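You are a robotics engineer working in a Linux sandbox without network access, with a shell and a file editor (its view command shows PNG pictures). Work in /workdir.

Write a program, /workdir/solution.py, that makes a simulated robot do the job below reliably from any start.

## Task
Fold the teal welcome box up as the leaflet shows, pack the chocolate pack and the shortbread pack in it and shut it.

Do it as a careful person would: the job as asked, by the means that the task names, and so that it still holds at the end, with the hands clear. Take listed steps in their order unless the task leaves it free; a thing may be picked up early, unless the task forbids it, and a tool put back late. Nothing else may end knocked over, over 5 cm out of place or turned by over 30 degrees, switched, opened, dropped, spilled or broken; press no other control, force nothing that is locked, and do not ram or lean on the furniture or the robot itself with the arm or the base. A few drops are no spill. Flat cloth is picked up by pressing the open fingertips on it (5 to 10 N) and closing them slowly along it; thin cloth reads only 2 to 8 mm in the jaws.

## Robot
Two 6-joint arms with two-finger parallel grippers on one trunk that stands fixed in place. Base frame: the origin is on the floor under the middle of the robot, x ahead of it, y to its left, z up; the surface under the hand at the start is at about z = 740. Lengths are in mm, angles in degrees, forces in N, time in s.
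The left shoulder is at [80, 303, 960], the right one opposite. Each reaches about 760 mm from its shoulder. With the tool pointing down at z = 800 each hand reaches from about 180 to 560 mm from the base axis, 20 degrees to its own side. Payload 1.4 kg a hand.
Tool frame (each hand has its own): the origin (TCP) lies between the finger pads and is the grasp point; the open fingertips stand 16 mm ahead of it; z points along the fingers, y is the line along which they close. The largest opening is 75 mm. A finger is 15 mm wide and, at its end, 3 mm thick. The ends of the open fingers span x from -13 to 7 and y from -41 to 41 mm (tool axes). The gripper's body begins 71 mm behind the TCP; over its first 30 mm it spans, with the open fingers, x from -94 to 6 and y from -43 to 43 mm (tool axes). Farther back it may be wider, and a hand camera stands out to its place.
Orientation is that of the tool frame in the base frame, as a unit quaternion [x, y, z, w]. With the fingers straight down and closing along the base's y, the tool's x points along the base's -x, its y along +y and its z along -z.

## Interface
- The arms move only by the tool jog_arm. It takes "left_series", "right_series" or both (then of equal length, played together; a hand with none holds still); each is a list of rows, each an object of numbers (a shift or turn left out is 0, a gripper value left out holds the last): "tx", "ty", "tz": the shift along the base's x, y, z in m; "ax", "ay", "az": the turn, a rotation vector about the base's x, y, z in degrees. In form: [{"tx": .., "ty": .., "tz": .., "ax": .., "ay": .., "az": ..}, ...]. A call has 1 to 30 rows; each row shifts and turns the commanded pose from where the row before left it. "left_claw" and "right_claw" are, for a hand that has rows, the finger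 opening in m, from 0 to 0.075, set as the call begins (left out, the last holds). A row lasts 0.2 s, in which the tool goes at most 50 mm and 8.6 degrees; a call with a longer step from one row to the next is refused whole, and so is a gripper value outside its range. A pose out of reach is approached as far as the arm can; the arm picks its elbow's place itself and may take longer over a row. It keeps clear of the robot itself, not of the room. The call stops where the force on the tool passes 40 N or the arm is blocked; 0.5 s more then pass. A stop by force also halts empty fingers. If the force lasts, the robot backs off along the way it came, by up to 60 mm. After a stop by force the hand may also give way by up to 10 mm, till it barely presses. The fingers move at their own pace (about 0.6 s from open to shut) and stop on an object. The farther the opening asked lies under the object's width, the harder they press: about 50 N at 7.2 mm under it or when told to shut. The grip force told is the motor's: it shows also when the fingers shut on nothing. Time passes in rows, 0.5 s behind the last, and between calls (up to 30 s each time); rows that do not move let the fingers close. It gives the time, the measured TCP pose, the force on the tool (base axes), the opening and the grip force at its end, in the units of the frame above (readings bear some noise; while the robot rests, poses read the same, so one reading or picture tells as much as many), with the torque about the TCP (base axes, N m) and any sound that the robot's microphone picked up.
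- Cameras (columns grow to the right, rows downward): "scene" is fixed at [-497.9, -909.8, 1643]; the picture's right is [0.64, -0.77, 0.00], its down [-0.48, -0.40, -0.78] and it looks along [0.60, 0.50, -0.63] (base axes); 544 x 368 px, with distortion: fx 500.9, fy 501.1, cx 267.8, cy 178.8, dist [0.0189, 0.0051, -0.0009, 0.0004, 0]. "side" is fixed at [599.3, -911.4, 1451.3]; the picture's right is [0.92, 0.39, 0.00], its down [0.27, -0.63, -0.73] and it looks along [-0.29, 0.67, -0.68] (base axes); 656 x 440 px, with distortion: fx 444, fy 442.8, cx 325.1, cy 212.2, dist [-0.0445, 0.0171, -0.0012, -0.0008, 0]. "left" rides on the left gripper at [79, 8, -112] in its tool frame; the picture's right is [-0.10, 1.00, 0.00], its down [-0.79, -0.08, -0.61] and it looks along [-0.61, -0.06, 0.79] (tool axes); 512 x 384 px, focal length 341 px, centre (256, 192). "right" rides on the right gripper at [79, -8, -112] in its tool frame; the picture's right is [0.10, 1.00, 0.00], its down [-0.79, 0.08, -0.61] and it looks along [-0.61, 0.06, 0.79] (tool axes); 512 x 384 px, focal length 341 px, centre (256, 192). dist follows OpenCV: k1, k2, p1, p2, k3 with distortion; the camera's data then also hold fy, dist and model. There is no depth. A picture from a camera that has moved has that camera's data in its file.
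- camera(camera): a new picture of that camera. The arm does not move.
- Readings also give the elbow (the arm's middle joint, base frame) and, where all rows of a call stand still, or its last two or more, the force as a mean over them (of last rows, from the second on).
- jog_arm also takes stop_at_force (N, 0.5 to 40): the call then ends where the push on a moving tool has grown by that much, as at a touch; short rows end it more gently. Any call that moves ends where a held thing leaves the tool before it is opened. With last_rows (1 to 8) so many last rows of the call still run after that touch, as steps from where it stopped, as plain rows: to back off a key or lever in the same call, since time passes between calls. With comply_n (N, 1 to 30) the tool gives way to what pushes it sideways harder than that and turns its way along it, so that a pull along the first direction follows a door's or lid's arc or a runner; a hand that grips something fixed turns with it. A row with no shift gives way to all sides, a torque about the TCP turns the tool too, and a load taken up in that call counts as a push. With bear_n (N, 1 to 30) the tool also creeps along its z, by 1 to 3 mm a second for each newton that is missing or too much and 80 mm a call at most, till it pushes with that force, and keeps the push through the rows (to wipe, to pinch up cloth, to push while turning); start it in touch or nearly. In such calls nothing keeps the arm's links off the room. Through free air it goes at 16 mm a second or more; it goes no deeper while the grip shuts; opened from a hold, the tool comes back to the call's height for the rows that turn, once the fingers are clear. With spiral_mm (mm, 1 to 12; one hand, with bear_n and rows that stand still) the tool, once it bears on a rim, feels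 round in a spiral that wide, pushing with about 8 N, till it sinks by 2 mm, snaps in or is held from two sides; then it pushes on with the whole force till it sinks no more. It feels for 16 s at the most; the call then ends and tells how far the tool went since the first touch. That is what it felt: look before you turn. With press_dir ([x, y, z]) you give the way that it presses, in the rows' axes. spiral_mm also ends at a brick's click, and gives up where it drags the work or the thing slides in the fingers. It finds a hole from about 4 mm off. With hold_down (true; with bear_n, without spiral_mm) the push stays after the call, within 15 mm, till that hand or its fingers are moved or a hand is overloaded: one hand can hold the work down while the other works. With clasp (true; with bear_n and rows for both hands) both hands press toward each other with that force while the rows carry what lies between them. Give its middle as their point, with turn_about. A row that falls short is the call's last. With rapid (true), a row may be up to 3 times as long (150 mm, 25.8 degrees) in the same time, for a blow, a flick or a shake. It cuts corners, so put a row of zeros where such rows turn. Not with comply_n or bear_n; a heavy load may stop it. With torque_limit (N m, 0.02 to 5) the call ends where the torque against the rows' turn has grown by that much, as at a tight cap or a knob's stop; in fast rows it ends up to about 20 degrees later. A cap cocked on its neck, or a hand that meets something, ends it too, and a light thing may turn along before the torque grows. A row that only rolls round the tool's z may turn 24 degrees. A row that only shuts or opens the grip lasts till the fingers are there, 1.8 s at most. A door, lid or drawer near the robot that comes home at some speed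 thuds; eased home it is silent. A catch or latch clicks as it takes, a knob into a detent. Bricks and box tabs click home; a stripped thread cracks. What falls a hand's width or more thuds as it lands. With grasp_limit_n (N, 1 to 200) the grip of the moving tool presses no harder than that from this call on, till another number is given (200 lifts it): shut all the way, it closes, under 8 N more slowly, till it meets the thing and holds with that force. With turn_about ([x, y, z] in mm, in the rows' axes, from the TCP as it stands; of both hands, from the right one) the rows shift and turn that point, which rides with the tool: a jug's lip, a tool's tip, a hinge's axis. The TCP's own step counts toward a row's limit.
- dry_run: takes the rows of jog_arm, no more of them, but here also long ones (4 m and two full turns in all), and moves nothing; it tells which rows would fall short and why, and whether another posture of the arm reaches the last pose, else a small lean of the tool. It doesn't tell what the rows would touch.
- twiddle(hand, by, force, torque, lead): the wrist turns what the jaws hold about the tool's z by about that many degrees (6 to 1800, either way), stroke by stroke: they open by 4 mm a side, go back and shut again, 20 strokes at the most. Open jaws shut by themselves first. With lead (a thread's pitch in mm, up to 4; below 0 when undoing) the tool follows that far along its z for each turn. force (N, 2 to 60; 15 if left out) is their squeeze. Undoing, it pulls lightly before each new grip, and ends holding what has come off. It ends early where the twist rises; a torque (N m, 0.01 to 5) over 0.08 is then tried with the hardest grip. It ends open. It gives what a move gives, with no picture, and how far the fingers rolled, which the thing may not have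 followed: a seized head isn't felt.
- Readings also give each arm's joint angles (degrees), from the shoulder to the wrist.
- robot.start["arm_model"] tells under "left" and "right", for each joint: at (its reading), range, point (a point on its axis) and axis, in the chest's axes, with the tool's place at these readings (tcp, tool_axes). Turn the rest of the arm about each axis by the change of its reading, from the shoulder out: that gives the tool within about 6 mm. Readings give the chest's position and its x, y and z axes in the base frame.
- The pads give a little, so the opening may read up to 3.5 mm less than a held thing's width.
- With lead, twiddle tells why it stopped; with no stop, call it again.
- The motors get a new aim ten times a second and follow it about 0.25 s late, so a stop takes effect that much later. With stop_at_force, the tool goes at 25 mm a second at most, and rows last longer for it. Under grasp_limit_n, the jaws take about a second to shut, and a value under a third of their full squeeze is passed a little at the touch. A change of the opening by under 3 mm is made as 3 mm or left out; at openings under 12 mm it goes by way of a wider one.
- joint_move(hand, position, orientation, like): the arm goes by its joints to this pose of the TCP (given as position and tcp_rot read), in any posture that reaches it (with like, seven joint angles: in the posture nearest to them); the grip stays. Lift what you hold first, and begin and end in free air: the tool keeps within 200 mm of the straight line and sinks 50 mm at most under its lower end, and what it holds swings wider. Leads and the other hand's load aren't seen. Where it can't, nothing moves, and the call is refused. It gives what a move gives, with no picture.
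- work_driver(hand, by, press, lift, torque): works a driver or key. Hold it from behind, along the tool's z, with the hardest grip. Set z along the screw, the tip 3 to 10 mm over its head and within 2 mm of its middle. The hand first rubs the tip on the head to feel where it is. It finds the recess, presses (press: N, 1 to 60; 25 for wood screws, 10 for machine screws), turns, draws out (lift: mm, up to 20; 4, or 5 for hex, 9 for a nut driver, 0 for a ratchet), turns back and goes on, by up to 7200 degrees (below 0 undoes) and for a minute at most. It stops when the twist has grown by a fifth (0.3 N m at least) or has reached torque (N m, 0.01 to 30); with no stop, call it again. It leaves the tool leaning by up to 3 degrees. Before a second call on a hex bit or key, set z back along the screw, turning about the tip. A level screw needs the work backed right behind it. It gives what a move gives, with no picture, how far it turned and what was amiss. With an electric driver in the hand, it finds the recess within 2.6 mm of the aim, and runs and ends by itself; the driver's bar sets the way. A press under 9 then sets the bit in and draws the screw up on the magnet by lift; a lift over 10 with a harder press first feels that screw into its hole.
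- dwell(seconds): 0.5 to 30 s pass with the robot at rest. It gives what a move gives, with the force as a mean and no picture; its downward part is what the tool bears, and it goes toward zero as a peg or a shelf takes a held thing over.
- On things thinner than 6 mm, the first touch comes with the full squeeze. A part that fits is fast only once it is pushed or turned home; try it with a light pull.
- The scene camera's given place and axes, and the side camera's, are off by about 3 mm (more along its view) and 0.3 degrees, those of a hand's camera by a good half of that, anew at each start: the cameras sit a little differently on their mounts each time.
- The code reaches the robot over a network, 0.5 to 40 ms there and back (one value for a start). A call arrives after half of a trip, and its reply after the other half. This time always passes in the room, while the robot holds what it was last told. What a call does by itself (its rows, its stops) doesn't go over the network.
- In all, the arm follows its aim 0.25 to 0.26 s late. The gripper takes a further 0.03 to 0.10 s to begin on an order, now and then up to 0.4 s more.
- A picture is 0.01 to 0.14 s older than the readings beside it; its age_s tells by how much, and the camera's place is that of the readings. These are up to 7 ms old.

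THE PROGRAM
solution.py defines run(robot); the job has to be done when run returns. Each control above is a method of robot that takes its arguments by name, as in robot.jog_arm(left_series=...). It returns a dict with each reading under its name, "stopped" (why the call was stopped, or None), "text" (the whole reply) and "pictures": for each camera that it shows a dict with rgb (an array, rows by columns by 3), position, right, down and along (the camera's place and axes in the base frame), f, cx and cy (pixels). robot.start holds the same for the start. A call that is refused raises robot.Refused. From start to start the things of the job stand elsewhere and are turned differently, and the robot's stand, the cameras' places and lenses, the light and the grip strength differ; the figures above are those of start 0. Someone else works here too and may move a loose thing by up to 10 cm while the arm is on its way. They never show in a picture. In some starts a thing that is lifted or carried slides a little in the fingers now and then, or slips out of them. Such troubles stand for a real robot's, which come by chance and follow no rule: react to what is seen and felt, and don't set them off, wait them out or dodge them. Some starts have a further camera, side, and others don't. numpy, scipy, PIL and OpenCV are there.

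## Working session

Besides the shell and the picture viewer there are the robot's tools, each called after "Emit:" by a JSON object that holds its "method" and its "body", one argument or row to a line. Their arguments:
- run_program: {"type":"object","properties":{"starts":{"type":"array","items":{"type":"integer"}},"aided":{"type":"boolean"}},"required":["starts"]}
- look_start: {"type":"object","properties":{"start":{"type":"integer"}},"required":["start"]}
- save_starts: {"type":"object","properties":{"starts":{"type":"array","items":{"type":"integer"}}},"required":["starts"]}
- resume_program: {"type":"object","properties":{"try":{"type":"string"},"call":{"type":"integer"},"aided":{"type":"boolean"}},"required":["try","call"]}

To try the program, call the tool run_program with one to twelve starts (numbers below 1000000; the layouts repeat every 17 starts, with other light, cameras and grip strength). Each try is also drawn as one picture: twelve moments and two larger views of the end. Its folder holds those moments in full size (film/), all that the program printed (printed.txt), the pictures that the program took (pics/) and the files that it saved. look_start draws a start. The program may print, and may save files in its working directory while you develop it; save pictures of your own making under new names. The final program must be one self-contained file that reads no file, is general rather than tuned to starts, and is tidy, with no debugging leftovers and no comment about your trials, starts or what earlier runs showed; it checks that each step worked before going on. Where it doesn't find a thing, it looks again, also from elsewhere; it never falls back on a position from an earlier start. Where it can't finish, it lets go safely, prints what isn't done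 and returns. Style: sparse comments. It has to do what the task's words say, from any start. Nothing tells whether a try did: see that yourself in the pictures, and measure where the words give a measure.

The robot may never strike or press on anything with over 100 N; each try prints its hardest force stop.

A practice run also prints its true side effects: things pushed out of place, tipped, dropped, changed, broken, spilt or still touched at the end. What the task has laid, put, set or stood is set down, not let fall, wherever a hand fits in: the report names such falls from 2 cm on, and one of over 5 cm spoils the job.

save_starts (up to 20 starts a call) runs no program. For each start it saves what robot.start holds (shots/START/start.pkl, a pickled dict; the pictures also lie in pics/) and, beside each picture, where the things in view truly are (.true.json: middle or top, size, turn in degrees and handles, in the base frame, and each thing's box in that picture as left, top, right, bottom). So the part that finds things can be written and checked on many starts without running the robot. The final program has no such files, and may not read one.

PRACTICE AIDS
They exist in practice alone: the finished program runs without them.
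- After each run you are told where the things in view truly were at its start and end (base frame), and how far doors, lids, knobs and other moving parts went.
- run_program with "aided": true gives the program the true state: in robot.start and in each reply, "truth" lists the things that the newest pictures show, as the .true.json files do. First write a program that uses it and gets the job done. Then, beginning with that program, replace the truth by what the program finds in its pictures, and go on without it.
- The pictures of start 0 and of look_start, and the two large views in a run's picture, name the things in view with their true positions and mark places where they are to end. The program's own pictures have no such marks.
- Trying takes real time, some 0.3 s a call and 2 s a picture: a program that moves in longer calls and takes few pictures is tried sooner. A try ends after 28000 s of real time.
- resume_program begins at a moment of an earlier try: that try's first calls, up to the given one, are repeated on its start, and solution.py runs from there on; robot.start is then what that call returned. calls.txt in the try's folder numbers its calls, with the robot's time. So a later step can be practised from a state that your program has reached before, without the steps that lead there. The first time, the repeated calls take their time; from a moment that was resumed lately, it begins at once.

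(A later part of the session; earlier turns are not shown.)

```bash
cd /workdir/dev; wc -l *.py; cat build.sh; cat kin.py arm.py
```

```text
   23 a1.py
   24 a2.py
   28 a3.py
   26 a4.py
   24 a5.py
   17 a6.py
   25 a7.py
   12 a8.py
   10 a9.py
  254 arm.py
   97 box.py
   68 box0.py
   44 e1.py
   47 e2.py
   22 e3.py
   43 geo.py
   57 harness.py
  135 job.py
   24 k0.py
   92 kin.py
   14 o1.py
   93 plan.py
   49 rect.py
  303 see.py
   28 t1.py
   17 t2.py
   29 x0.py
   39 x1.py
   28 x2.py
   43 x3.py
   47 x4.py
   20 x5.py
   16 xb.py
 1798 total
#!/bin/bash
# usage: build.sh files...
cd /workdir/dev
cat kin.py arm.py box.py see.py plan.py job.py "$@" | grep -vE '^from (kin|arm|box|see|job|plan|folds) import \*' > ../solution.py
python3 -m py_compile ../solution.py && rm -rf ../__pycache__
import numpy as np
import cv2
from scipy.spatial.transform import Rotation as Rot

TABLE = 740.0
SIGN = {'left': 1.0, 'right': -1.0}
Q_LO = np.radians([-148, -88, -88, -88, -88, -118])
Q_HI = np.radians([148, 118, 85, 88, 88, 118])
TOOL0 = np.array([[0, 0, 1], [0, 1, 0], [-1, 0, 0.0]])
DOWN = np.diag([-1.0, 1, -1])


def rx(a):
    c, s = np.cos(a), np.sin(a)
    return np.array([[1, 0, 0], [0, c, -s], [0, s, c]])


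def ry(a):
    c, s = np.cos(a), np.sin(a)
    return np.array([[c, 0, s], [0, 1, 0], [-s, 0, c]])


def rz(a):
    c, s = np.cos(a), np.sin(a)
    return np.array([[c, -s, 0], [s, c, 0], [0, 0, 1]])


def rot(v):
    return cv2.Rodrigues(np.asarray(v, float))[0]


def rotvec(R):
    return Rot.from_matrix(R).as_rotvec()


def unit(v):
    v = np.asarray(v, float)
    return v / np.linalg.norm(v)


def chain(hand, q):
    """Joint origins, joint axes and the tool pose for six joint angles."""
    p0 = np.array([60.0, 300 * SIGN[hand], 960])
    R0 = rz(q[0])
    p1 = p0 + 20 * R0[:, 0]
    R1 = R0 @ ry(q[1])
    p2 = p1 + 264 * R1[:, 2]
    R2 = R1 @ ry(q[2])
    p3 = p2 + R2 @ [245, 0, 60]
    R3 = R2 @ ry(q[3])
    p4 = p3 + 74 * R3[:, 0]
    R4 = R3 @ rz(q[4])
    R5 = R4 @ rx(q[5])
    axes = np.array([R0[:, 2], R0[:, 1], R0[:, 1], R0[:, 1], R3[:, 2], R4[:, 0]])
    return np.array([p0, p1, p2, p3, p4, p4]), axes, p4 + R5 @ [166.3, 0, -44], R5 @ TOOL0


def fk(hand, q):
    return chain(hand, q)[2:]


def ik(hand, p, R):
    """Joint angles for a tool pose, and the least distance to a joint limit in radians."""
    w = p - 44 * R[:, 0] - 166.3 * R[:, 2] - [60, 300 * SIGN[hand], 960]
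    q0 = np.arctan2(w[1], w[0])
    B = rz(q0).T
    w, M = B @ w, B @ R @ TOOL0.T
    q4 = np.arcsin(np.clip(M[1, 0], -1, 1))
    pitch = np.arctan2(-M[2, 0], M[0, 0])
    if pitch < -np.pi / 2:
        pitch += 2 * np.pi
    N = (ry(pitch) @ rz(q4)).T @ M
    q5 = np.arctan2(N[2, 1], N[1, 1])
    x, z = w[0] - 20 - 74 * np.cos(pitch), w[2] + 74 * np.sin(pitch)
    a, b, d = 264.0, np.hypot(245, 60), np.hypot(x, z)
    bend = np.arccos(np.clip((d * d - a * a - b * b) / (2 * a * b), -1, 1))
    q1 = np.arctan2(x, z) - np.arctan2(b * np.sin(bend), a + b * np.cos(bend))
    q2 = bend - np.arctan2(245, 60)
    q = np.array([q0, q1, q2, pitch - q1 - q2, q4, q5])
    margin = min((q - Q_LO).min(), (Q_HI - q).min(), (a + b - 4 - d) / 100)
    return q, margin


def read_pose(reply, hand):
    return (np.array(reply[hand + '_position'], float),
            Rot.from_quat(reply[hand + '_tcp_rot']).as_matrix())


def read_joints(reply, hand):
    j = np.radians(reply[hand + '_joint angles'])
    s = SIGN[hand]
    return np.array([-s * j[0], j[1], j[3] - np.pi / 2, j[4], s * (j[5] - np.pi / 2), -s * j[6]])
from kin import *
from functools import lru_cache

# ---------------------------------------------------------------- arms

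RAD = np.pi / 180
# Calibration: joint zeros, base shift, base tilt, sag, backlash, link lengths, camera shift and turn.
CAL_MEAN = np.r_[np.zeros(11), np.array([0.05, 0, 0.5, 0.5]) * RAD, np.full(6, -0.1 * RAD), np.zeros(10)]
CAL_SD = np.r_[np.array([2, 1.5, 1.5, 3.5, 3.5, 3.5]) * RAD, 10, 10, 10, 0.5 * RAD, 0.5 * RAD,
               np.array([0.12, 0.12, 0.6, 0.6]) * RAD, np.full(6, 0.08 * RAD), 1.5, 1.5, 1.5, 1.5,
               1.2, 1.2, 1.2, np.full(3, 0.2 * RAD)]
STIFF = np.array([80, 80, 80, 10, 10, 10.0])
# How far each joint trails its command: by friction, by friction under load, at rest, and by sag under load.
TRAIL_MEAN = np.array([[0.45, 1.55, 0.9, 1.15, 1.2, 0.8], [0, 0.3, 0, 0, 0, 0], [0, -0.2, 0.3, -0.15, 0, 0], [0] * 6]).T * RAD
TRAIL_SD = np.array([[0.15, 0.3, 0.25, 0.3, 0.3, 0.25], [0.01, 0.2, 0.05, 0.1, 0.05, 0.05],
                     [0.05, 0.5, 0.6, 0.3, 0.1, 0.1], [0.01, 0.3, 0.2, 0.3, 0.15, 0.15]]).T * RAD
LOAD_MID, LOAD_SPAN = np.array([0, 7.5, 4.6, 0.3, 0, 0]), np.array([1, 4, 1, 0.6, 0.4, 0.4])


JITTER = np.array([0.08, 0.1, 0.2, 0.12, 0.1, 0.1]) * RAD
JOINT_SETS = [np.array([k >> j & 1 for j in range(6)], bool) for k in range(1, 64)]


def gravity(hand, q):
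    return joint_loads(hand, tuple(q))


@lru_cache(8)
def joint_loads(hand, q):
    o, axes, _, R = chain(hand, q)
    centres = np.array([(o[1] + o[2]) / 2, (o[2] + o[3]) / 2, (o[3] + o[4]) / 2,
                        o[4] + 20 * R[:, 2], o[4] + 75 * R[:, 2]])
    weight = np.array([14.4, 9.6, 4.6, 3.9, 6.9]) / 1000
    lever = [weight[max(j - 1, 0):] @ (centres[max(j - 1, 0):] - o[j]) for j in range(6)]
    return np.array([a[1] * m[0] - a[0] * m[1] for a, m in zip(axes, lever)])


def jacobian(hand, q, point=(0, 0, 0)):
    o, axes, p, R = chain(hand, q)
    return np.vstack([np.cross(axes, p + R @ point - o).T, axes.T])


def real_fk(hand, q, cal, way=0.0):
    """The true tool pose at the motor readings q, the joints having last moved in the sense of way."""
    load = gravity(hand, q)
    q = q + cal[:6] + cal[15:21] * way
    q[1:5] += cal[11:15] * load[1:5]
    R = rx(cal[9]) @ ry(cal[10]) @ rz(q[0])
    p = np.array([60, 300 * SIGN[hand], 960]) + cal[6:9] + 20 * R[:, 0]
    R = R @ ry(q[1])
    p = p + (264 + cal[21]) * R[:, 2]
    R = R @ ry(q[2])
    p = p + R @ [245 + cal[22], 0, 60]
    R = R @ ry(q[3])
    p = p + (74 + cal[23]) * R[:, 0]
    R = R @ rz(q[4]) @ rx(q[5])
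    return p + R @ [166.3 + cal[24], 0, -44], R @ TOOL0


def finger_points(width, side):
    """Convex pieces of one finger, in the tool frame."""
    levels = [(16, -5, 3), (0, -20, 6.5), (-40, -57, 20), (-58, -94, 27), (-72, -94, 27)]
    rings = [[(x, side * (width / 2 + y), z) for x in (6.5, x0) for y in (0, thick)] for z, x0, thick in levels]
    return [np.array(a + b, float) for a, b in zip(rings, rings[1:])]


def cuboid(lo, hi):
    return np.array([(x, y, z) for x in (lo[0], hi[0]) for y in (lo[1], hi[1]) for z in (lo[2], hi[2])], float)


def hand_pieces(width):
    half = max(45, width / 2 + 27)
    return finger_points(width, 1) + finger_points(width, -1) + [
        cuboid((-94, -half, -101), (7, half, -60)), cuboid((-80, -32, -200), (-13, 32, -101)),
        cuboid((-15, -14, -131), (75, 14, -117)), cuboid((72, -24, -142), (106, 24, -106))]


class Arm:
    def __init__(self, hand, start):
        self.hand = hand
        self.cal = CAL_MEAN.copy()
        self.trail, self.trail_var = TRAIL_MEAN.copy(), np.array([np.diag(sd ** 2) for sd in TRAIL_SD])
        self.cmd = read_pose(start, hand)
        self.synced = True
        self.read(start)
        self.aim, self.push = self.q.copy(), np.zeros(6)
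        p, R = self.cmd
        cam = start['pictures'][hand]
        self.mount = (R.T @ (cam['position'] - p), R.T @ camera_axes(cam))

    def read(self, reply):
        self.q = ik(self.hand, *read_pose(reply, self.hand))[0]
        self.width = reply[self.hand + '_width']
        self.force = np.array(reply[self.hand + '_wrist_force'])
        self.behind = ik(self.hand, *self.cmd)[0] - self.q
        lag, sag = self.band(self.q)
        self.way = np.clip((self.behind - sag) / (0.3 * lag), -1, 1)

    def band(self, q):
        """Half the width and the middle of the band of commands that leave each joint standing at q."""
        load = (gravity(self.hand, q) - LOAD_MID) / LOAD_SPAN
        return self.trail[:, 0] + self.trail[:, 1] * load, self.trail[:, 2] + self.trail[:, 3] * load

    def learn(self, moved):
        """Refine the bands after a free move that ended with these joint steps."""
        load = (gravity(self.hand, self.q) - LOAD_MID) / LOAD_SPAN
        for j in np.flatnonzero(np.abs(moved) > 0.7 * RAD):
            h = np.array([self.push[j], self.push[j] * load[j], 1, load[j]])
            gain = self.trail_var[j] @ h / (h @ self.trail_var[j] @ h + (0.25 * RAD) ** 2)
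            self.trail[j] += gain * np.clip(self.behind[j] - h @ self.trail[j], -RAD, RAD)
            self.trail_var[j] += np.diag([1, 0, 4, 0]) * (0.02 * RAD) ** 2 - np.outer(gain, h @ self.trail_var[j])

    def pose(self):
        return real_fk(self.hand, self.q, self.cal, self.way)

    def camera(self, cal):
        p, R = real_fk(self.hand, self.q, cal, self.way)
        return p + R @ (self.mount[0] + cal[25:28]), R @ rot(cal[28:31]) @ self.mount[1]

    def solve(self, p, R):
        """Motor angles that bring the true tool to this pose, and their margin."""
        pn, Rn = np.array(p, float), R
        for _ in range(4):
            q = ik(self.hand, pn, Rn)[0]
            pt, Rt = real_fk(self.hand, q, self.cal)
            pn, Rn = pn + p - pt, R @ Rt.T @ Rn
        return ik(self.hand, pn, Rn)

    def command(self, q, force=None, point=(0, 0, 16)):
        """The command that leads the joints to q against their friction, with a push of the tool's point on top."""
        self.push = np.clip(self.push + (q - self.aim) / (0.08 * RAD), -1, 1)
        self.aim = q
        strain = np.zeros(6)
        if force is not None:
            strain = jacobian(self.hand, q, point)[:3].T @ force / 1000 / STIFF
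            if force[2] < -2:
                self.push[1] = 1
        lag, sag = self.band(q)
        return np.clip(q + strain + lag * self.push + sag, Q_LO + 0.02, Q_HI - 0.02)

    def row(self, q):
        p, R = fk(self.hand, q)
        step = np.r_[(p - self.cmd[0]) / 1000, np.degrees(rotvec(R @ self.cmd[1].T))]
        self.cmd = (p, R)
        return step


def camera_axes(cam):
    return Rot.from_matrix(np.c_[cam['right'], cam['down'], cam['along']]).as_matrix()


def between(a, b, t):
    return a[0] + (np.asarray(b[0], float) - a[0]) * t, rot(rotvec(b[1] @ a[1].T) * t) @ a[1]


def line(a, b, step=25.0, turn=5.0):
    """Poses from a (left out) to b, at most step mm and turn degrees apart."""
    n = max(np.linalg.norm(np.subtract(b[0], a[0])) / step, np.linalg.norm(rotvec(b[1] @ a[1].T)) / RAD / turn, 1)
    n = int(np.ceil(n))
    return [between(a, b, (k + 1) / n) for k in range(n)]


class Rig:
    """Both arms, moved by true tool poses."""

    def __init__(self, robot):
        self.robot = robot
        self.arms = {h: Arm(h, robot.start) for h in SIGN}
        self.heard = ''

    def take(self, reply):
        for arm in self.arms.values():
            if arm.hand + '_position' in reply:
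                arm.read(reply)
        self.heard += ' '.join(s for s in reply['text'].split('\n') if 'sound' in s or 'heard' in s)
        return reply

    def sync(self, arm):
        p, R = fk(arm.hand, arm.q)
        arm.cmd, arm.synced = (p, R), True
        arm.aim, arm.push = arm.q.copy(), np.zeros(6)
        self.take(self.robot.joint_move(hand=arm.hand, position=p.tolist(),
                                        orientation=Rot.from_matrix(R).as_quat().tolist()))

    def play(self, commands, claws=None, rest=1, **options):
        """Send joint commands, a list for each hand; those of two hands are played together."""
        n = max(len(c) for c in commands.values())
        steps = {h: [] for h in commands}
        for k in range(n):
            new = {h: self.arms[h].row(c[min(k, len(c) - 1)]) for h, c in commands.items()}
            parts = int(np.ceil(max(max(np.linalg.norm(s[:3]) / 0.048, np.linalg.norm(s[3:]) / 8.4, 1e-9)
                                    for s in new.values())))
            for h, s in new.items():
                steps[h] += [s / parts] * parts
        for h in steps:
            steps[h] += [np.zeros(6)] * rest
        for k in range(0, len(next(iter(steps.values()))), 30):
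            args = {h + '_series': [dict(zip(('tx', 'ty', 'tz', 'ax', 'ay', 'az'), map(float, s))) for s in rows[k:k + 30]]
                    for h, rows in steps.items()}
            args.update({h + '_claw': w / 1000 for h, w in (claws or {}).items()})
            reply = self.take(self.robot.jog_arm(**args, **options))
            if reply['stopped'] or 'out of reach' in reply['text']:
                for h in commands:
                    self.arms[h].synced = False
                return False
        return True

    def follow(self, paths, claws=None, force=None, rest=1, point=(0, 0, 16), **options):
        """Lead the hands through true poses, one each row."""
        commands = {}
        for h, path in paths.items():
            arm = self.arms[h]
            if not arm.synced:
                self.sync(arm)
            commands[h] = [arm.command(arm.solve(*pose[:2])[0], pose[2] if len(pose) > 2 else (force or {}).get(h), point)
                           for pose in path]
        return self.play(commands, claws, rest, **options)

    def target(self, hand):
        arm = self.arms[hand]
        return real_fk(hand, arm.aim if arm.synced else arm.q, arm.cal)

    def go(self, hand, p, R, step=25.0, turn=5.0, claw=None, force=None, rest=1, **options):
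        return self.follow({hand: line(self.target(hand), (p, R), step, turn)}, None if claw is None else {hand: claw},
                           {hand: force}, rest, **options)

    def grip(self, hand, width, rows=3, **options):
        return self.play({hand: [ik(hand, *self.arms[hand].cmd)[0]]}, {hand: width}, rows - 1, **options)

    def settle(self, hand, p, R, within=1.0, tries=5, point=(0, 0, 16), lever=25):
        """Bring a point of a free hand to its place by the readings, with the joints that answer best."""
        arm = self.arms[hand]
        goal = p + R @ point
        for k in range(tries + 1):
            at, axes = arm.pose()
            error = np.r_[goal - at - axes @ point, lever * rotvec(R @ axes.T)]
            if np.linalg.norm(error) < within or k == tries:
                return np.linalg.norm(error)
            J = jacobian(hand, arm.q, point) * np.repeat([1, lever], 3)[:, None]
            lag, sag = arm.band(arm.q)
            taut = (arm.behind - sag) / lag
            reach = np.linalg.norm(J[:3], axis=0)
            best = (np.inf, None)
            for use in JOINT_SETS:
                step = np.zeros(6)
                step[use] = np.linalg.solve(J[:, use].T @ J[:, use] + 100 * np.eye(use.sum()), J[:, use].T @ error)
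                doubt = JITTER * reach * np.where(taut * np.sign(step) > 0.6, 1, 1.6) * use
                cost = ((J @ step - error) ** 2).sum() + (doubt ** 2).sum()
                best = min(best, (cost, step), key=lambda b: b[0])
            step, now = best[1], arm.q + arm.behind
            fresh = arm.q + step + sag + 0.9 * lag * np.sign(step)
            nudge = np.where(taut * np.sign(step) > 0.8, now + step, fresh)
            arm.aim, arm.push = arm.q + step, np.where(step != 0, np.sign(step), np.clip(taut, -1, 1))
            self.play({hand: [np.where(step != 0, nudge, now)]})
```

```bash
cd /workdir/dev; cat box.py see.py
```

```text
from arm import *

# ---------------------------------------------------------------- the box

HALF = 1.5
FLOOR = TABLE + HALF


def mirrored(points):
    return [(-x, y) for x, y in points][::-1]


def make_panels():
    """Name: parent, a point of the crease, the crease's axis, outline on the flat blank (x right, y to the lid)."""
    def both(half):
        return half + mirrored(half)
    panels = {
        'base': (None, None, None, both([(91.5, -81.5), (91.5, 81.5)])),
        'front': ('base', (0, -81.5), (-1, 0), both([(92, -130.7), (92, -81.5)])),
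        'top': ('front', (0, -130.7), (-1, 0), both([(88.5, -137.4), (88.5, -130.7)])),
        'inner': ('top', (0, -137.4), (-1, 0),
                  both([(34, -185.5), (35, -188.6), (66, -188.6), (67, -185.5), (86, -185.5), (88.5, -137.4)])),
        'back': ('base', (0, 81.5), (1, 0), both([(91, 81.5), (91, 130.6)])),
        'lid': ('back', (0, 130.6), (1, 0), both([(87.2, 130.6), (87.2, 283.7)])),
        'flap': ('lid', (0, 283.7), (1, 0), both([(82.3, 283.7), (71, 324.5)]))}
    halves = {
        'side': ('base', (91.5, 0), (0, -1), [(91.5, -78.3), (140.7, -78.3), (140.7, 78.3), (91.5, 78.3)]),
        'front ear': ('side', (0, -78.3), (-1, 0), [(95, -139), (129, -139), (138.7, -118.2), (138.7, -78.3), (95, -78.3)]),
        'back ear': ('side', (0, 78.3), (1, 0), [(95, 78.3), (138.7, 78.3), (138.7, 114), (129, 135), (95, 135)]),
        'wing': ('lid', (87.2, 0), (0, -1),
                 [(87.2, 137.3), (99.6, 141), (110.2, 152), (120.4, 168), (128, 182), (128, 262), (87.2, 277.3)])}
    for sign, mark in ((1, '+'), (-1, '-')):
        for name, (parent, at, axis, outline) in halves.items():
            panels[name + mark] = (parent + mark if parent == 'side' else parent, (sign * at[0], at[1]),
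                                   (axis[0], sign * axis[1]), outline if sign > 0 else mirrored(outline))
    return panels


PANELS = make_panels()
NAMES = list(PANELS)
CREASES = NAMES[1:]
OUTLINES = [np.array([(x, y, 0.0) for x, y in PANELS[n][3]]) for n in NAMES]
MOVED_BY = np.zeros((len(NAMES), len(CREASES)), bool)
for _k, _name in enumerate(CREASES):
    MOVED_BY[_k + 1] = MOVED_BY[NAMES.index(PANELS[_name][0])]
    MOVED_BY[_k + 1, _k] = True


def panel_frames(place, angles):
    """Rotation and shift of each panel from the flat blank to the room; place is x, y and yaw."""
    Rs, ts = [rz(place[2])], [np.array([place[0], place[1], FLOOR])]
    for name, angle in zip(CREASES, angles):
        parent, at, axis, _ = PANELS[name]
        k, at = NAMES.index(parent), np.array([*at, 0.0])
        turn = rot(np.array([*axis, 0.0]) * angle)
        Rs.append(Rs[k] @ turn)
        ts.append(ts[k] + Rs[k] @ (at - turn @ at))
    return np.array(Rs), np.array(ts)


def edge_samples(step=5.0):
    """Points on the panels' edges: panel, point, outward normal, and the crease that the edge lies on or -1."""
    out = []
    for k, outline in enumerate(OUTLINES):
        for a, b in zip(outline, np.roll(outline, -1, 0)):
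            length = np.linalg.norm(b - a)
            along = (b - a) / length
            normal = np.array([along[1], -along[0], 0])
            crease = -1
            for c, name in enumerate(CREASES):
                parent, at, axis, _ = PANELS[name]
                on_line = all(abs((e[0] - at[0]) * axis[1] - (e[1] - at[1]) * axis[0]) < 0.01 for e in (a, b))
                if on_line and NAMES[k] in (name, parent):
                    crease = c
            if length > 11:
                out += [(k, a + along * t, normal, crease) for t in np.linspace(3, length - 3, int(length / step))]
    return [np.array(column) for column in zip(*out)]


EDGE_PANEL, EDGE_POINT, EDGE_NORMAL, EDGE_CREASE = edge_samples()
BLANK = np.full((560, 320), -1, np.int16)
for _k, _outline in enumerate(OUTLINES):
    cv2.fillPoly(BLANK, [np.int32(np.round((_outline[:, :2] + [160, 210]) * 16))], _k, shift=4)


def first_hit(origin, rays, Rs, ts, skip=None):
    """Along rays from one point: the multiple of the ray at which it first meets a panel, and that panel."""
    best, which = np.full(len(rays), np.inf), np.full(len(rays), -1)
    for k in range(len(NAMES)):
        o, d = (origin - ts[k]) @ Rs[k], rays @ Rs[k]
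        s = -o[2] / np.where(np.abs(d[:, 2]) < 1e-9, 1e-9, d[:, 2])
        cell = np.clip(np.round(o[:2] + s[:, None] * d[:, :2] + [160, 210]), 0, [319, 559]).astype(int)
        hit = (s > 0) & (s < best) & (BLANK[cell[:, 1], cell[:, 0]] == k)
        if skip is not None:
            hit &= skip != k
        best[hit], which[hit] = s[hit], k
    return best, which
from box import *

# ---------------------------------------------------------------- pictures


class View:
    """A picture with its camera."""

    def __init__(self, picture, C=None, R=None):
        self.C = np.array(picture['position'], float) if C is None else C
        self.R = camera_axes(picture) if R is None else R
        self.focal = np.array([picture['f'], picture.get('fy', picture['f'])])
        self.centre = np.array([picture['cx'], picture['cy']])
        self.dist = np.array(picture.get('dist', np.zeros(5)), float)
        self.rgb = cv2.GaussianBlur(picture['rgb'].astype(np.float32), (0, 0), 0.7)
        self.size = np.array(self.rgb.shape[1::-1])
        red, green = self.rgb[..., 0], self.rgb[..., 1]
        self.teal = (green - red) / (green + red + 6)
        self.hidden = np.zeros(red.shape, np.uint8)

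    def project(self, points):
        d = (points - self.C) @ self.R
        depth = d[..., 2]
        xy = d[..., :2] / np.maximum(depth, 1.0)[..., None]
        if self.dist.any():
            k1, k2, p1, p2, _ = self.dist
            x, y = xy[..., 0], xy[..., 1]
            r = np.minimum(x * x + y * y, 1.5)
            k = 1 + k1 * r + k2 * r * r
            xy = np.stack([x * k + 2 * p1 * x * y + p2 * (r + 2 * x * x),
                           y * k + p1 * (r + 2 * y * y) + 2 * p2 * x * y], -1)
        return xy * self.focal + self.centre, depth

    def rays(self, uv):
        xy = (np.asarray(uv, float) - self.centre) / self.focal
        if self.dist.any():
            xy = cv2.undistortPoints(xy.reshape(-1, 1, 2), np.eye(3), self.dist).reshape(xy.shape)
        return np.concatenate([xy, np.ones(xy.shape[:-1] + (1,))], -1) @ self.R.T

    def on_plane(self, uv, z):
        rays = self.rays(uv)
        return self.C + rays * (z - self.C[2]) / np.minimum(rays[..., 2:], -1e-3)

    def inside(self, uv, depth, border=3):
        return (depth > 20) & (uv > border).all(-1) & (uv < self.size - border).all(-1)

    def fill(self, image, points, value=1, offset=0, hull=False):
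        """Paint a polygon or a convex body, cut off before the camera."""
        depth = (points - self.C) @ self.R[:, 2] - 15
        n = len(points)
        pairs = [(i, j) for i in range(n) for j in range(n) if i != j] if hull and depth.min() < 0 else \
            [(i, (i + 1) % n) for i in range(n)]
        kept = []
        for i, j in pairs:
            if depth[i] > 0:
                kept.append(points[i])
            if depth[i] * depth[j] < 0:
                kept.append(points[i] + (points[j] - points[i]) * depth[i] / (depth[i] - depth[j]))
        if len(kept) > 2:
            uv = np.int32(np.clip(self.project(np.array(kept))[0] + offset - 0.5, -3e4, 3e4) * 8)
            cv2.fillPoly(image, [cv2.convexHull(uv) if hull else uv], value, shift=3)

    def hide_arms(self, arms, own=None):
        self.hidden[:] = 0
        for hand, arm in arms.items():
            mask = np.zeros_like(self.hidden)
            p, R = arm.pose()
            pieces = hand_pieces(arm.width)
            for piece in pieces[:-3] if hand == own else pieces:
                self.fill(mask, piece @ R.T + p, hull=True)
            if hand != own:
                joints = chain(hand, arm.q)[0]
                ball = cuboid([-42] * 3, [42] * 3)
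                for a, b in zip(joints[:4], joints[1:5]):
                    self.fill(mask, np.vstack([a + ball, b + ball]), hull=True)
            self.hidden |= cv2.dilate(mask, np.ones((9, 9), np.uint8))
        if own is None:
            self.fill(self.hidden, PLATFORM, hull=True)


PLATFORM = cuboid((-130, -420, 850), (125, 420, 900))


def sample(image, uv):
    flat = (uv.reshape(-1, uv.shape[-2], 2) - 0.5).astype(np.float32)
    out = cv2.remap(image, flat[..., 0], flat[..., 1], cv2.INTER_LINEAR, borderMode=cv2.BORDER_REPLICATE)
    return out.reshape(uv.shape[:-1] + image.shape[2:])


def silhouette(view, Rs, ts, pad=0):
    image = np.zeros(tuple(view.size[::-1] + 2 * pad), np.uint8)
    for outline, R, t in zip(OUTLINES, Rs, ts):
        view.fill(image, outline @ R.T + t, offset=pad)
    return image


def teal_level(view):
    strong = view.teal[(view.teal > 0.2) & (view.hidden == 0)]
    return 0.5 * np.median(strong) if len(strong) > 200 else 0.18


def turn_camera_onto_box(view, place, angles, pad=72):
    """Turn a poorly known camera so that the model covers the teal in its picture."""
    Rs, ts = panel_frames(place, angles)
    votes = np.where(view.hidden > 0, 0, np.where(view.teal > teal_level(view), 1, -1)).astype(np.float32)
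    votes = cv2.resize(votes, None, fx=0.25, fy=0.25, interpolation=cv2.INTER_AREA)
    start, best = view.R, (-np.inf, view.R)
    for roll in np.arange(-9, 10, 3) * RAD:
        view.R = start @ rz(roll)
        model = cv2.resize(np.float32(silhouette(view, Rs, ts, pad)), None, fx=0.25, fy=0.25, interpolation=cv2.INTER_AREA)
        score = cv2.matchTemplate(model, votes, cv2.TM_CCORR)
        score -= 0.03 * ((np.indices(score.shape) - pad // 4) ** 2).sum(0)
        _, value, _, at = cv2.minMaxLoc(score)
        if value > best[0]:
            shift = (np.array(at) * 4 - pad) / view.focal
            best = (value, view.R @ ry(shift[0]) @ rx(-shift[1]))
    view.R = best[1]


def visible_edges(view, place, angles):
    """The model's edge points that the camera should see, and how they shift with the unknowns."""
    Rs, ts = panel_frames(place, angles)
    use = (EDGE_CREASE < 0) | (np.abs(angles[EDGE_CREASE]) > 0.5)
    panel, crease = EDGE_PANEL[use], EDGE_CREASE[use]
    point = np.einsum('nij,nj->ni', Rs[panel], EDGE_POINT[use]) + ts[panel]
    normal, face = np.einsum('nij,nj->ni', Rs[panel], EDGE_NORMAL[use]), Rs[panel][:, :, 2]
    ray = point - view.C
    out = np.cross(ray, np.cross(face, normal))
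    out /= np.linalg.norm(out, axis=1)[:, None] + 1e-9
    out *= np.sign((out * normal).sum(1))[:, None]
    lean = (out * face).sum(1)
    point = point + HALF * np.where((crease < 0)[:, None], np.sign(lean)[:, None] * face, out)
    uv, depth = view.project(point)
    keep = view.inside(uv, depth, 5) & (np.abs(lean) < 0.985)
    panel, crease, point, out, uv, depth = (a[keep] for a in (panel, crease, point, out, uv, depth))
    ray = point - view.C
    span = np.linalg.norm(ray, axis=1)
    pixel = (depth / view.focal[0])[:, None]
    clear = first_hit(view.C, ray - out * (HALF + 2 * pixel), Rs, ts, panel)[0] > 1 - 3 / span
    clear &= first_hit(view.C, ray, Rs, ts, panel)[0] > 1 - 6 / span
    behind = np.minimum(first_hit(view.C, ray + out * 1.5 * pixel, Rs, ts)[0],
                        first_hit(view.C, ray + out * 5 * pixel, Rs, ts)[0])
    outer = np.isinf(behind)
    keep = clear & (outer | ((behind - 1) * span > 8))
    panel, point, out, uv, outer = (a[keep] for a in (panel, point, out, uv, outer))
    slope = np.stack([view.project(point + 0.1 * e)[0] - uv for e in np.eye(3)], -1) * 10
    tangent = np.einsum('nij,nj->ni', slope, np.cross(out, point - view.C))
    n = np.c_[tangent[:, 1], -tangent[:, 0]]
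    n /= np.linalg.norm(n, axis=1)[:, None] + 1e-9
    n *= np.sign((np.einsum('nij,nj->ni', slope, out) * n).sum(1))[:, None]
    g = np.einsum('ni,nij->nj', n, slope)
    J = np.zeros((len(uv), 9 + len(CREASES)))
    J[:, :3], J[:, 3:6] = -g, -np.cross(point - view.C, g)
    J[:, 6:8], J[:, 8] = g[:, :2], np.cross(point - ts[0], g)[:, 2]
    for c, name in enumerate(CREASES):
        _, at, axis, _ = PANELS[name]
        arm = point - Rs[c + 1] @ [*at, 0] - ts[c + 1]
        J[:, 9 + c] = MOVED_BY[panel, c] * (np.cross(arm, g) @ (Rs[c + 1] @ [*axis, 0]))
    return uv, n, outer, J, panel


def find_edges(view, uv, n, outer, reach):
    """Offset along n to the picture's edge near each point, and whether there is one."""
    far = int(np.ceil(reach.max())) + 4
    s = np.arange(-far, far + 0.1, 0.5)
    spots = uv[:, None] + n[:, None] * s[:, None]
    red, teal = sample(view.rgb[..., 0], spots), sample(view.teal, spots)
    bad = (sample(view.hidden, spots) > 0) | ~view.inside(spots, 100, 1)
    s, level = s[6:-6], teal_level(view)
    step = red[:, 7:-5] - red[:, 5:-7]
    valid = (teal[:, :-12] > level) & (teal[:, 12:] < 0.8 * level) & ~bad[:, :-12] & ~bad[:, 12:]
    score = np.where(valid & (np.abs(s) <= reach[:, None]), step / (red[:, 6:-6] + 10), 0)
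    score *= 1 - 0.4 * np.minimum(np.abs(s) / reach[:, None], 1)
    k = score.argmax(1)
    weight = np.maximum(step, 0) ** 2 * (np.abs(np.arange(len(s)) - k[:, None]) <= 4)
    return (weight * s).sum(1) / (weight.sum(1) + 1e-9), outer & (score.max(1) > 0.08)


class Belief:
    """Joint Gaussian estimate of both arms' calibration, the fixed cameras, the box's place and its creases."""
    SLOT = {'left': slice(0, 31), 'right': slice(31, 62), 'scene': slice(62, 68), 'side': slice(68, 74)}
    BOX = slice(74, 77 + len(CREASES))

    def __init__(self, arms):
        self.arms = arms
        fixed = np.r_[3, 3, 3, np.full(3, 0.3 * RAD)]
        self.x = np.r_[CAL_MEAN, CAL_MEAN, np.zeros(15 + len(CREASES))]
        self.P = np.diag(np.r_[CAL_SD, CAL_SD, fixed, fixed, 10, 10, 0.05, np.full(len(CREASES), 1e-3)] ** 2)

    @property
    def place(self):
        return self.x[74:77]

    @property
    def angles(self):
        return self.x[77:]

    def angle(self, name):
        return self.angles[CREASES.index(name)] / RAD

    def loosen(self, mm=0.0, turn=0.0):
        self.P[[74, 75, 76], [74, 75, 76]] += np.array([mm, mm, turn * RAD]) ** 2

    def expect(self, name, degrees, spread):
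        k = 77 + CREASES.index(name)
        self.x[k], self.P[k], self.P[:, k] = degrees * RAD, 0, 0
        self.P[k, k] = (spread * RAD) ** 2

    def camera(self, name, picture, values):
        if name in self.arms:
            return self.arms[name].camera(values)
        return picture['position'] + values[:3], rot(values[3:]) @ camera_axes(picture)

    def view(self, name, picture):
        view = View(picture, *self.camera(name, picture, self.x[self.SLOT[name]]))
        view.hide_arms(self.arms, name if name in self.arms else None)
        return view

    def sensitivity(self, name, picture):
        """How the camera's pose, the box's place and the creases follow from the state."""
        slot = self.SLOT[name]
        C0, R0 = self.camera(name, picture, self.x[slot])
        A = np.zeros((9 + len(CREASES), len(self.x)))
        A[6:, self.BOX] = np.eye(3 + len(CREASES))
        for k in range(slot.start, slot.stop):
            values = self.x[slot].copy()
            values[k - slot.start] += 1e-4
            C, R = self.camera(name, picture, values)
            D = R @ R0.T
            A[:6, k] = np.r_[C - C0, D[2, 1], D[0, 2], D[1, 0]] * 1e4
        return A

    def update(self, name, picture):
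        """Fit the model to a picture. Returns the view and the share of the expected edges that was found."""
        view = self.view(name, picture)
        C0, R0, box0 = view.C, view.R, self.x[self.BOX].copy()
        A = self.sensitivity(name, picture)
        S = A @ self.P @ A.T
        vague = np.sqrt(np.trace(S[3:6, 3:6]))
        if name in self.arms:
            S[:6, :6] += np.diag(np.r_[np.full(3, 0.6 + 150 * vague ** 2), np.full(3, 0.12 * RAD + 0.3 * vague ** 2)] ** 2)
        else:
            S[:6, :6] += np.diag(np.r_[np.full(3, 0.2), np.full(3, 0.02 * RAD)] ** 2)
        y = np.zeros(len(S))
        if vague > 1.5 * RAD:
            turn_camera_onto_box(view, box0[:3], box0[3:])
            y[3:6] = rotvec(view.R @ R0.T)
        prior, share, after = np.linalg.inv(S), 0.0, S
        for limit in (22, 16, 11, 7, 5, 3, 2.5):
            view.C, view.R = C0 + y[:3], rot(y[3:6]) @ R0
            uv, n, outer, J, _ = visible_edges(view, box0[:3] + y[6:9], box0[3:] + y[9:])
            if len(uv) < 10:
                return view, 0.0
            reach = np.clip(3.5 * np.sqrt(((J @ S) * J).sum(1)), 2.5, limit)
            offset, found = find_edges(view, uv, n, outer, reach)
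            move = np.zeros(len(y))
            for _ in range(3):
                weight = found / (1 + ((offset - J @ move) / (0.25 * reach)) ** 2) / (0.6 + 0.1 * reach) ** 2
                after = np.linalg.inv(J.T @ (J * weight[:, None]) + prior)
                move = after @ (J.T @ (weight * offset) - prior @ y)
            y += move
            shown = outer & (sample(view.hidden, (uv + 4 * n)[:, None])[:, 0] == 0)
            good = found & (np.abs(offset - J @ move) < 1.2)
            share = good.sum() / max(shown.sum(), 20)
        view.C, view.R = C0 + y[:3], rot(y[3:6]) @ R0
        view.marks = (uv, good, outer, y @ prior @ y)
        if share > 0.5:
            K = self.P @ A.T @ prior
            self.x += K @ y
            self.P -= K @ (S - after) @ K.T
            self.P = (self.P + self.P.T) / 2
            for hand, arm in self.arms.items():
                arm.cal = self.x[self.SLOT[hand]].copy()
        return view, share


GRID_ORIGIN, GRID_STEP, GRID_SHAPE = np.array([-100.0, -900.0]), 4.0, (300, 420)


def table_grid(z=TABLE):
    cells = np.indices(GRID_SHAPE).transpose(1, 2, 0) * GRID_STEP + GRID_ORIGIN
    return np.concatenate([cells, np.full(GRID_SHAPE + (1,), z)], -1)


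def find_blank(views):
    """Place of the flat blank from pictures of the table, and the share of it that shows teal."""
    votes = np.zeros(GRID_SHAPE, np.float32)
    for view in views:
        uv, depth = view.project(table_grid())
        seen = view.inside(uv, depth) & (sample(view.hidden, uv) == 0)
        votes += seen * np.where(sample(view.teal, uv) > teal_level(view), 1, -1)
    votes = np.pad(np.clip(votes, -1, 1), 90)
    best = (-np.inf, None, 1)
    for yaw in np.arange(0, 360, 3) * RAD:
        model = np.zeros((181, 181), np.float32)
        for outline in OUTLINES:
            cv2.fillPoly(model, [np.int32(((outline @ rz(yaw).T)[:, 1::-1] / GRID_STEP + 90) * 8)], 1, shift=3)
        area = model.sum()
        model -= 0.5 * (cv2.dilate(model, np.ones((9, 9), np.uint8)) - model)
        _, value, _, at = cv2.minMaxLoc(cv2.matchTemplate(votes, model, cv2.TM_CCORR))
        if value > best[0]:
            best = (value, np.r_[GRID_ORIGIN + GRID_STEP * np.array(at[::-1]), yaw], area)
    return best[1], best[0] / best[2]
```

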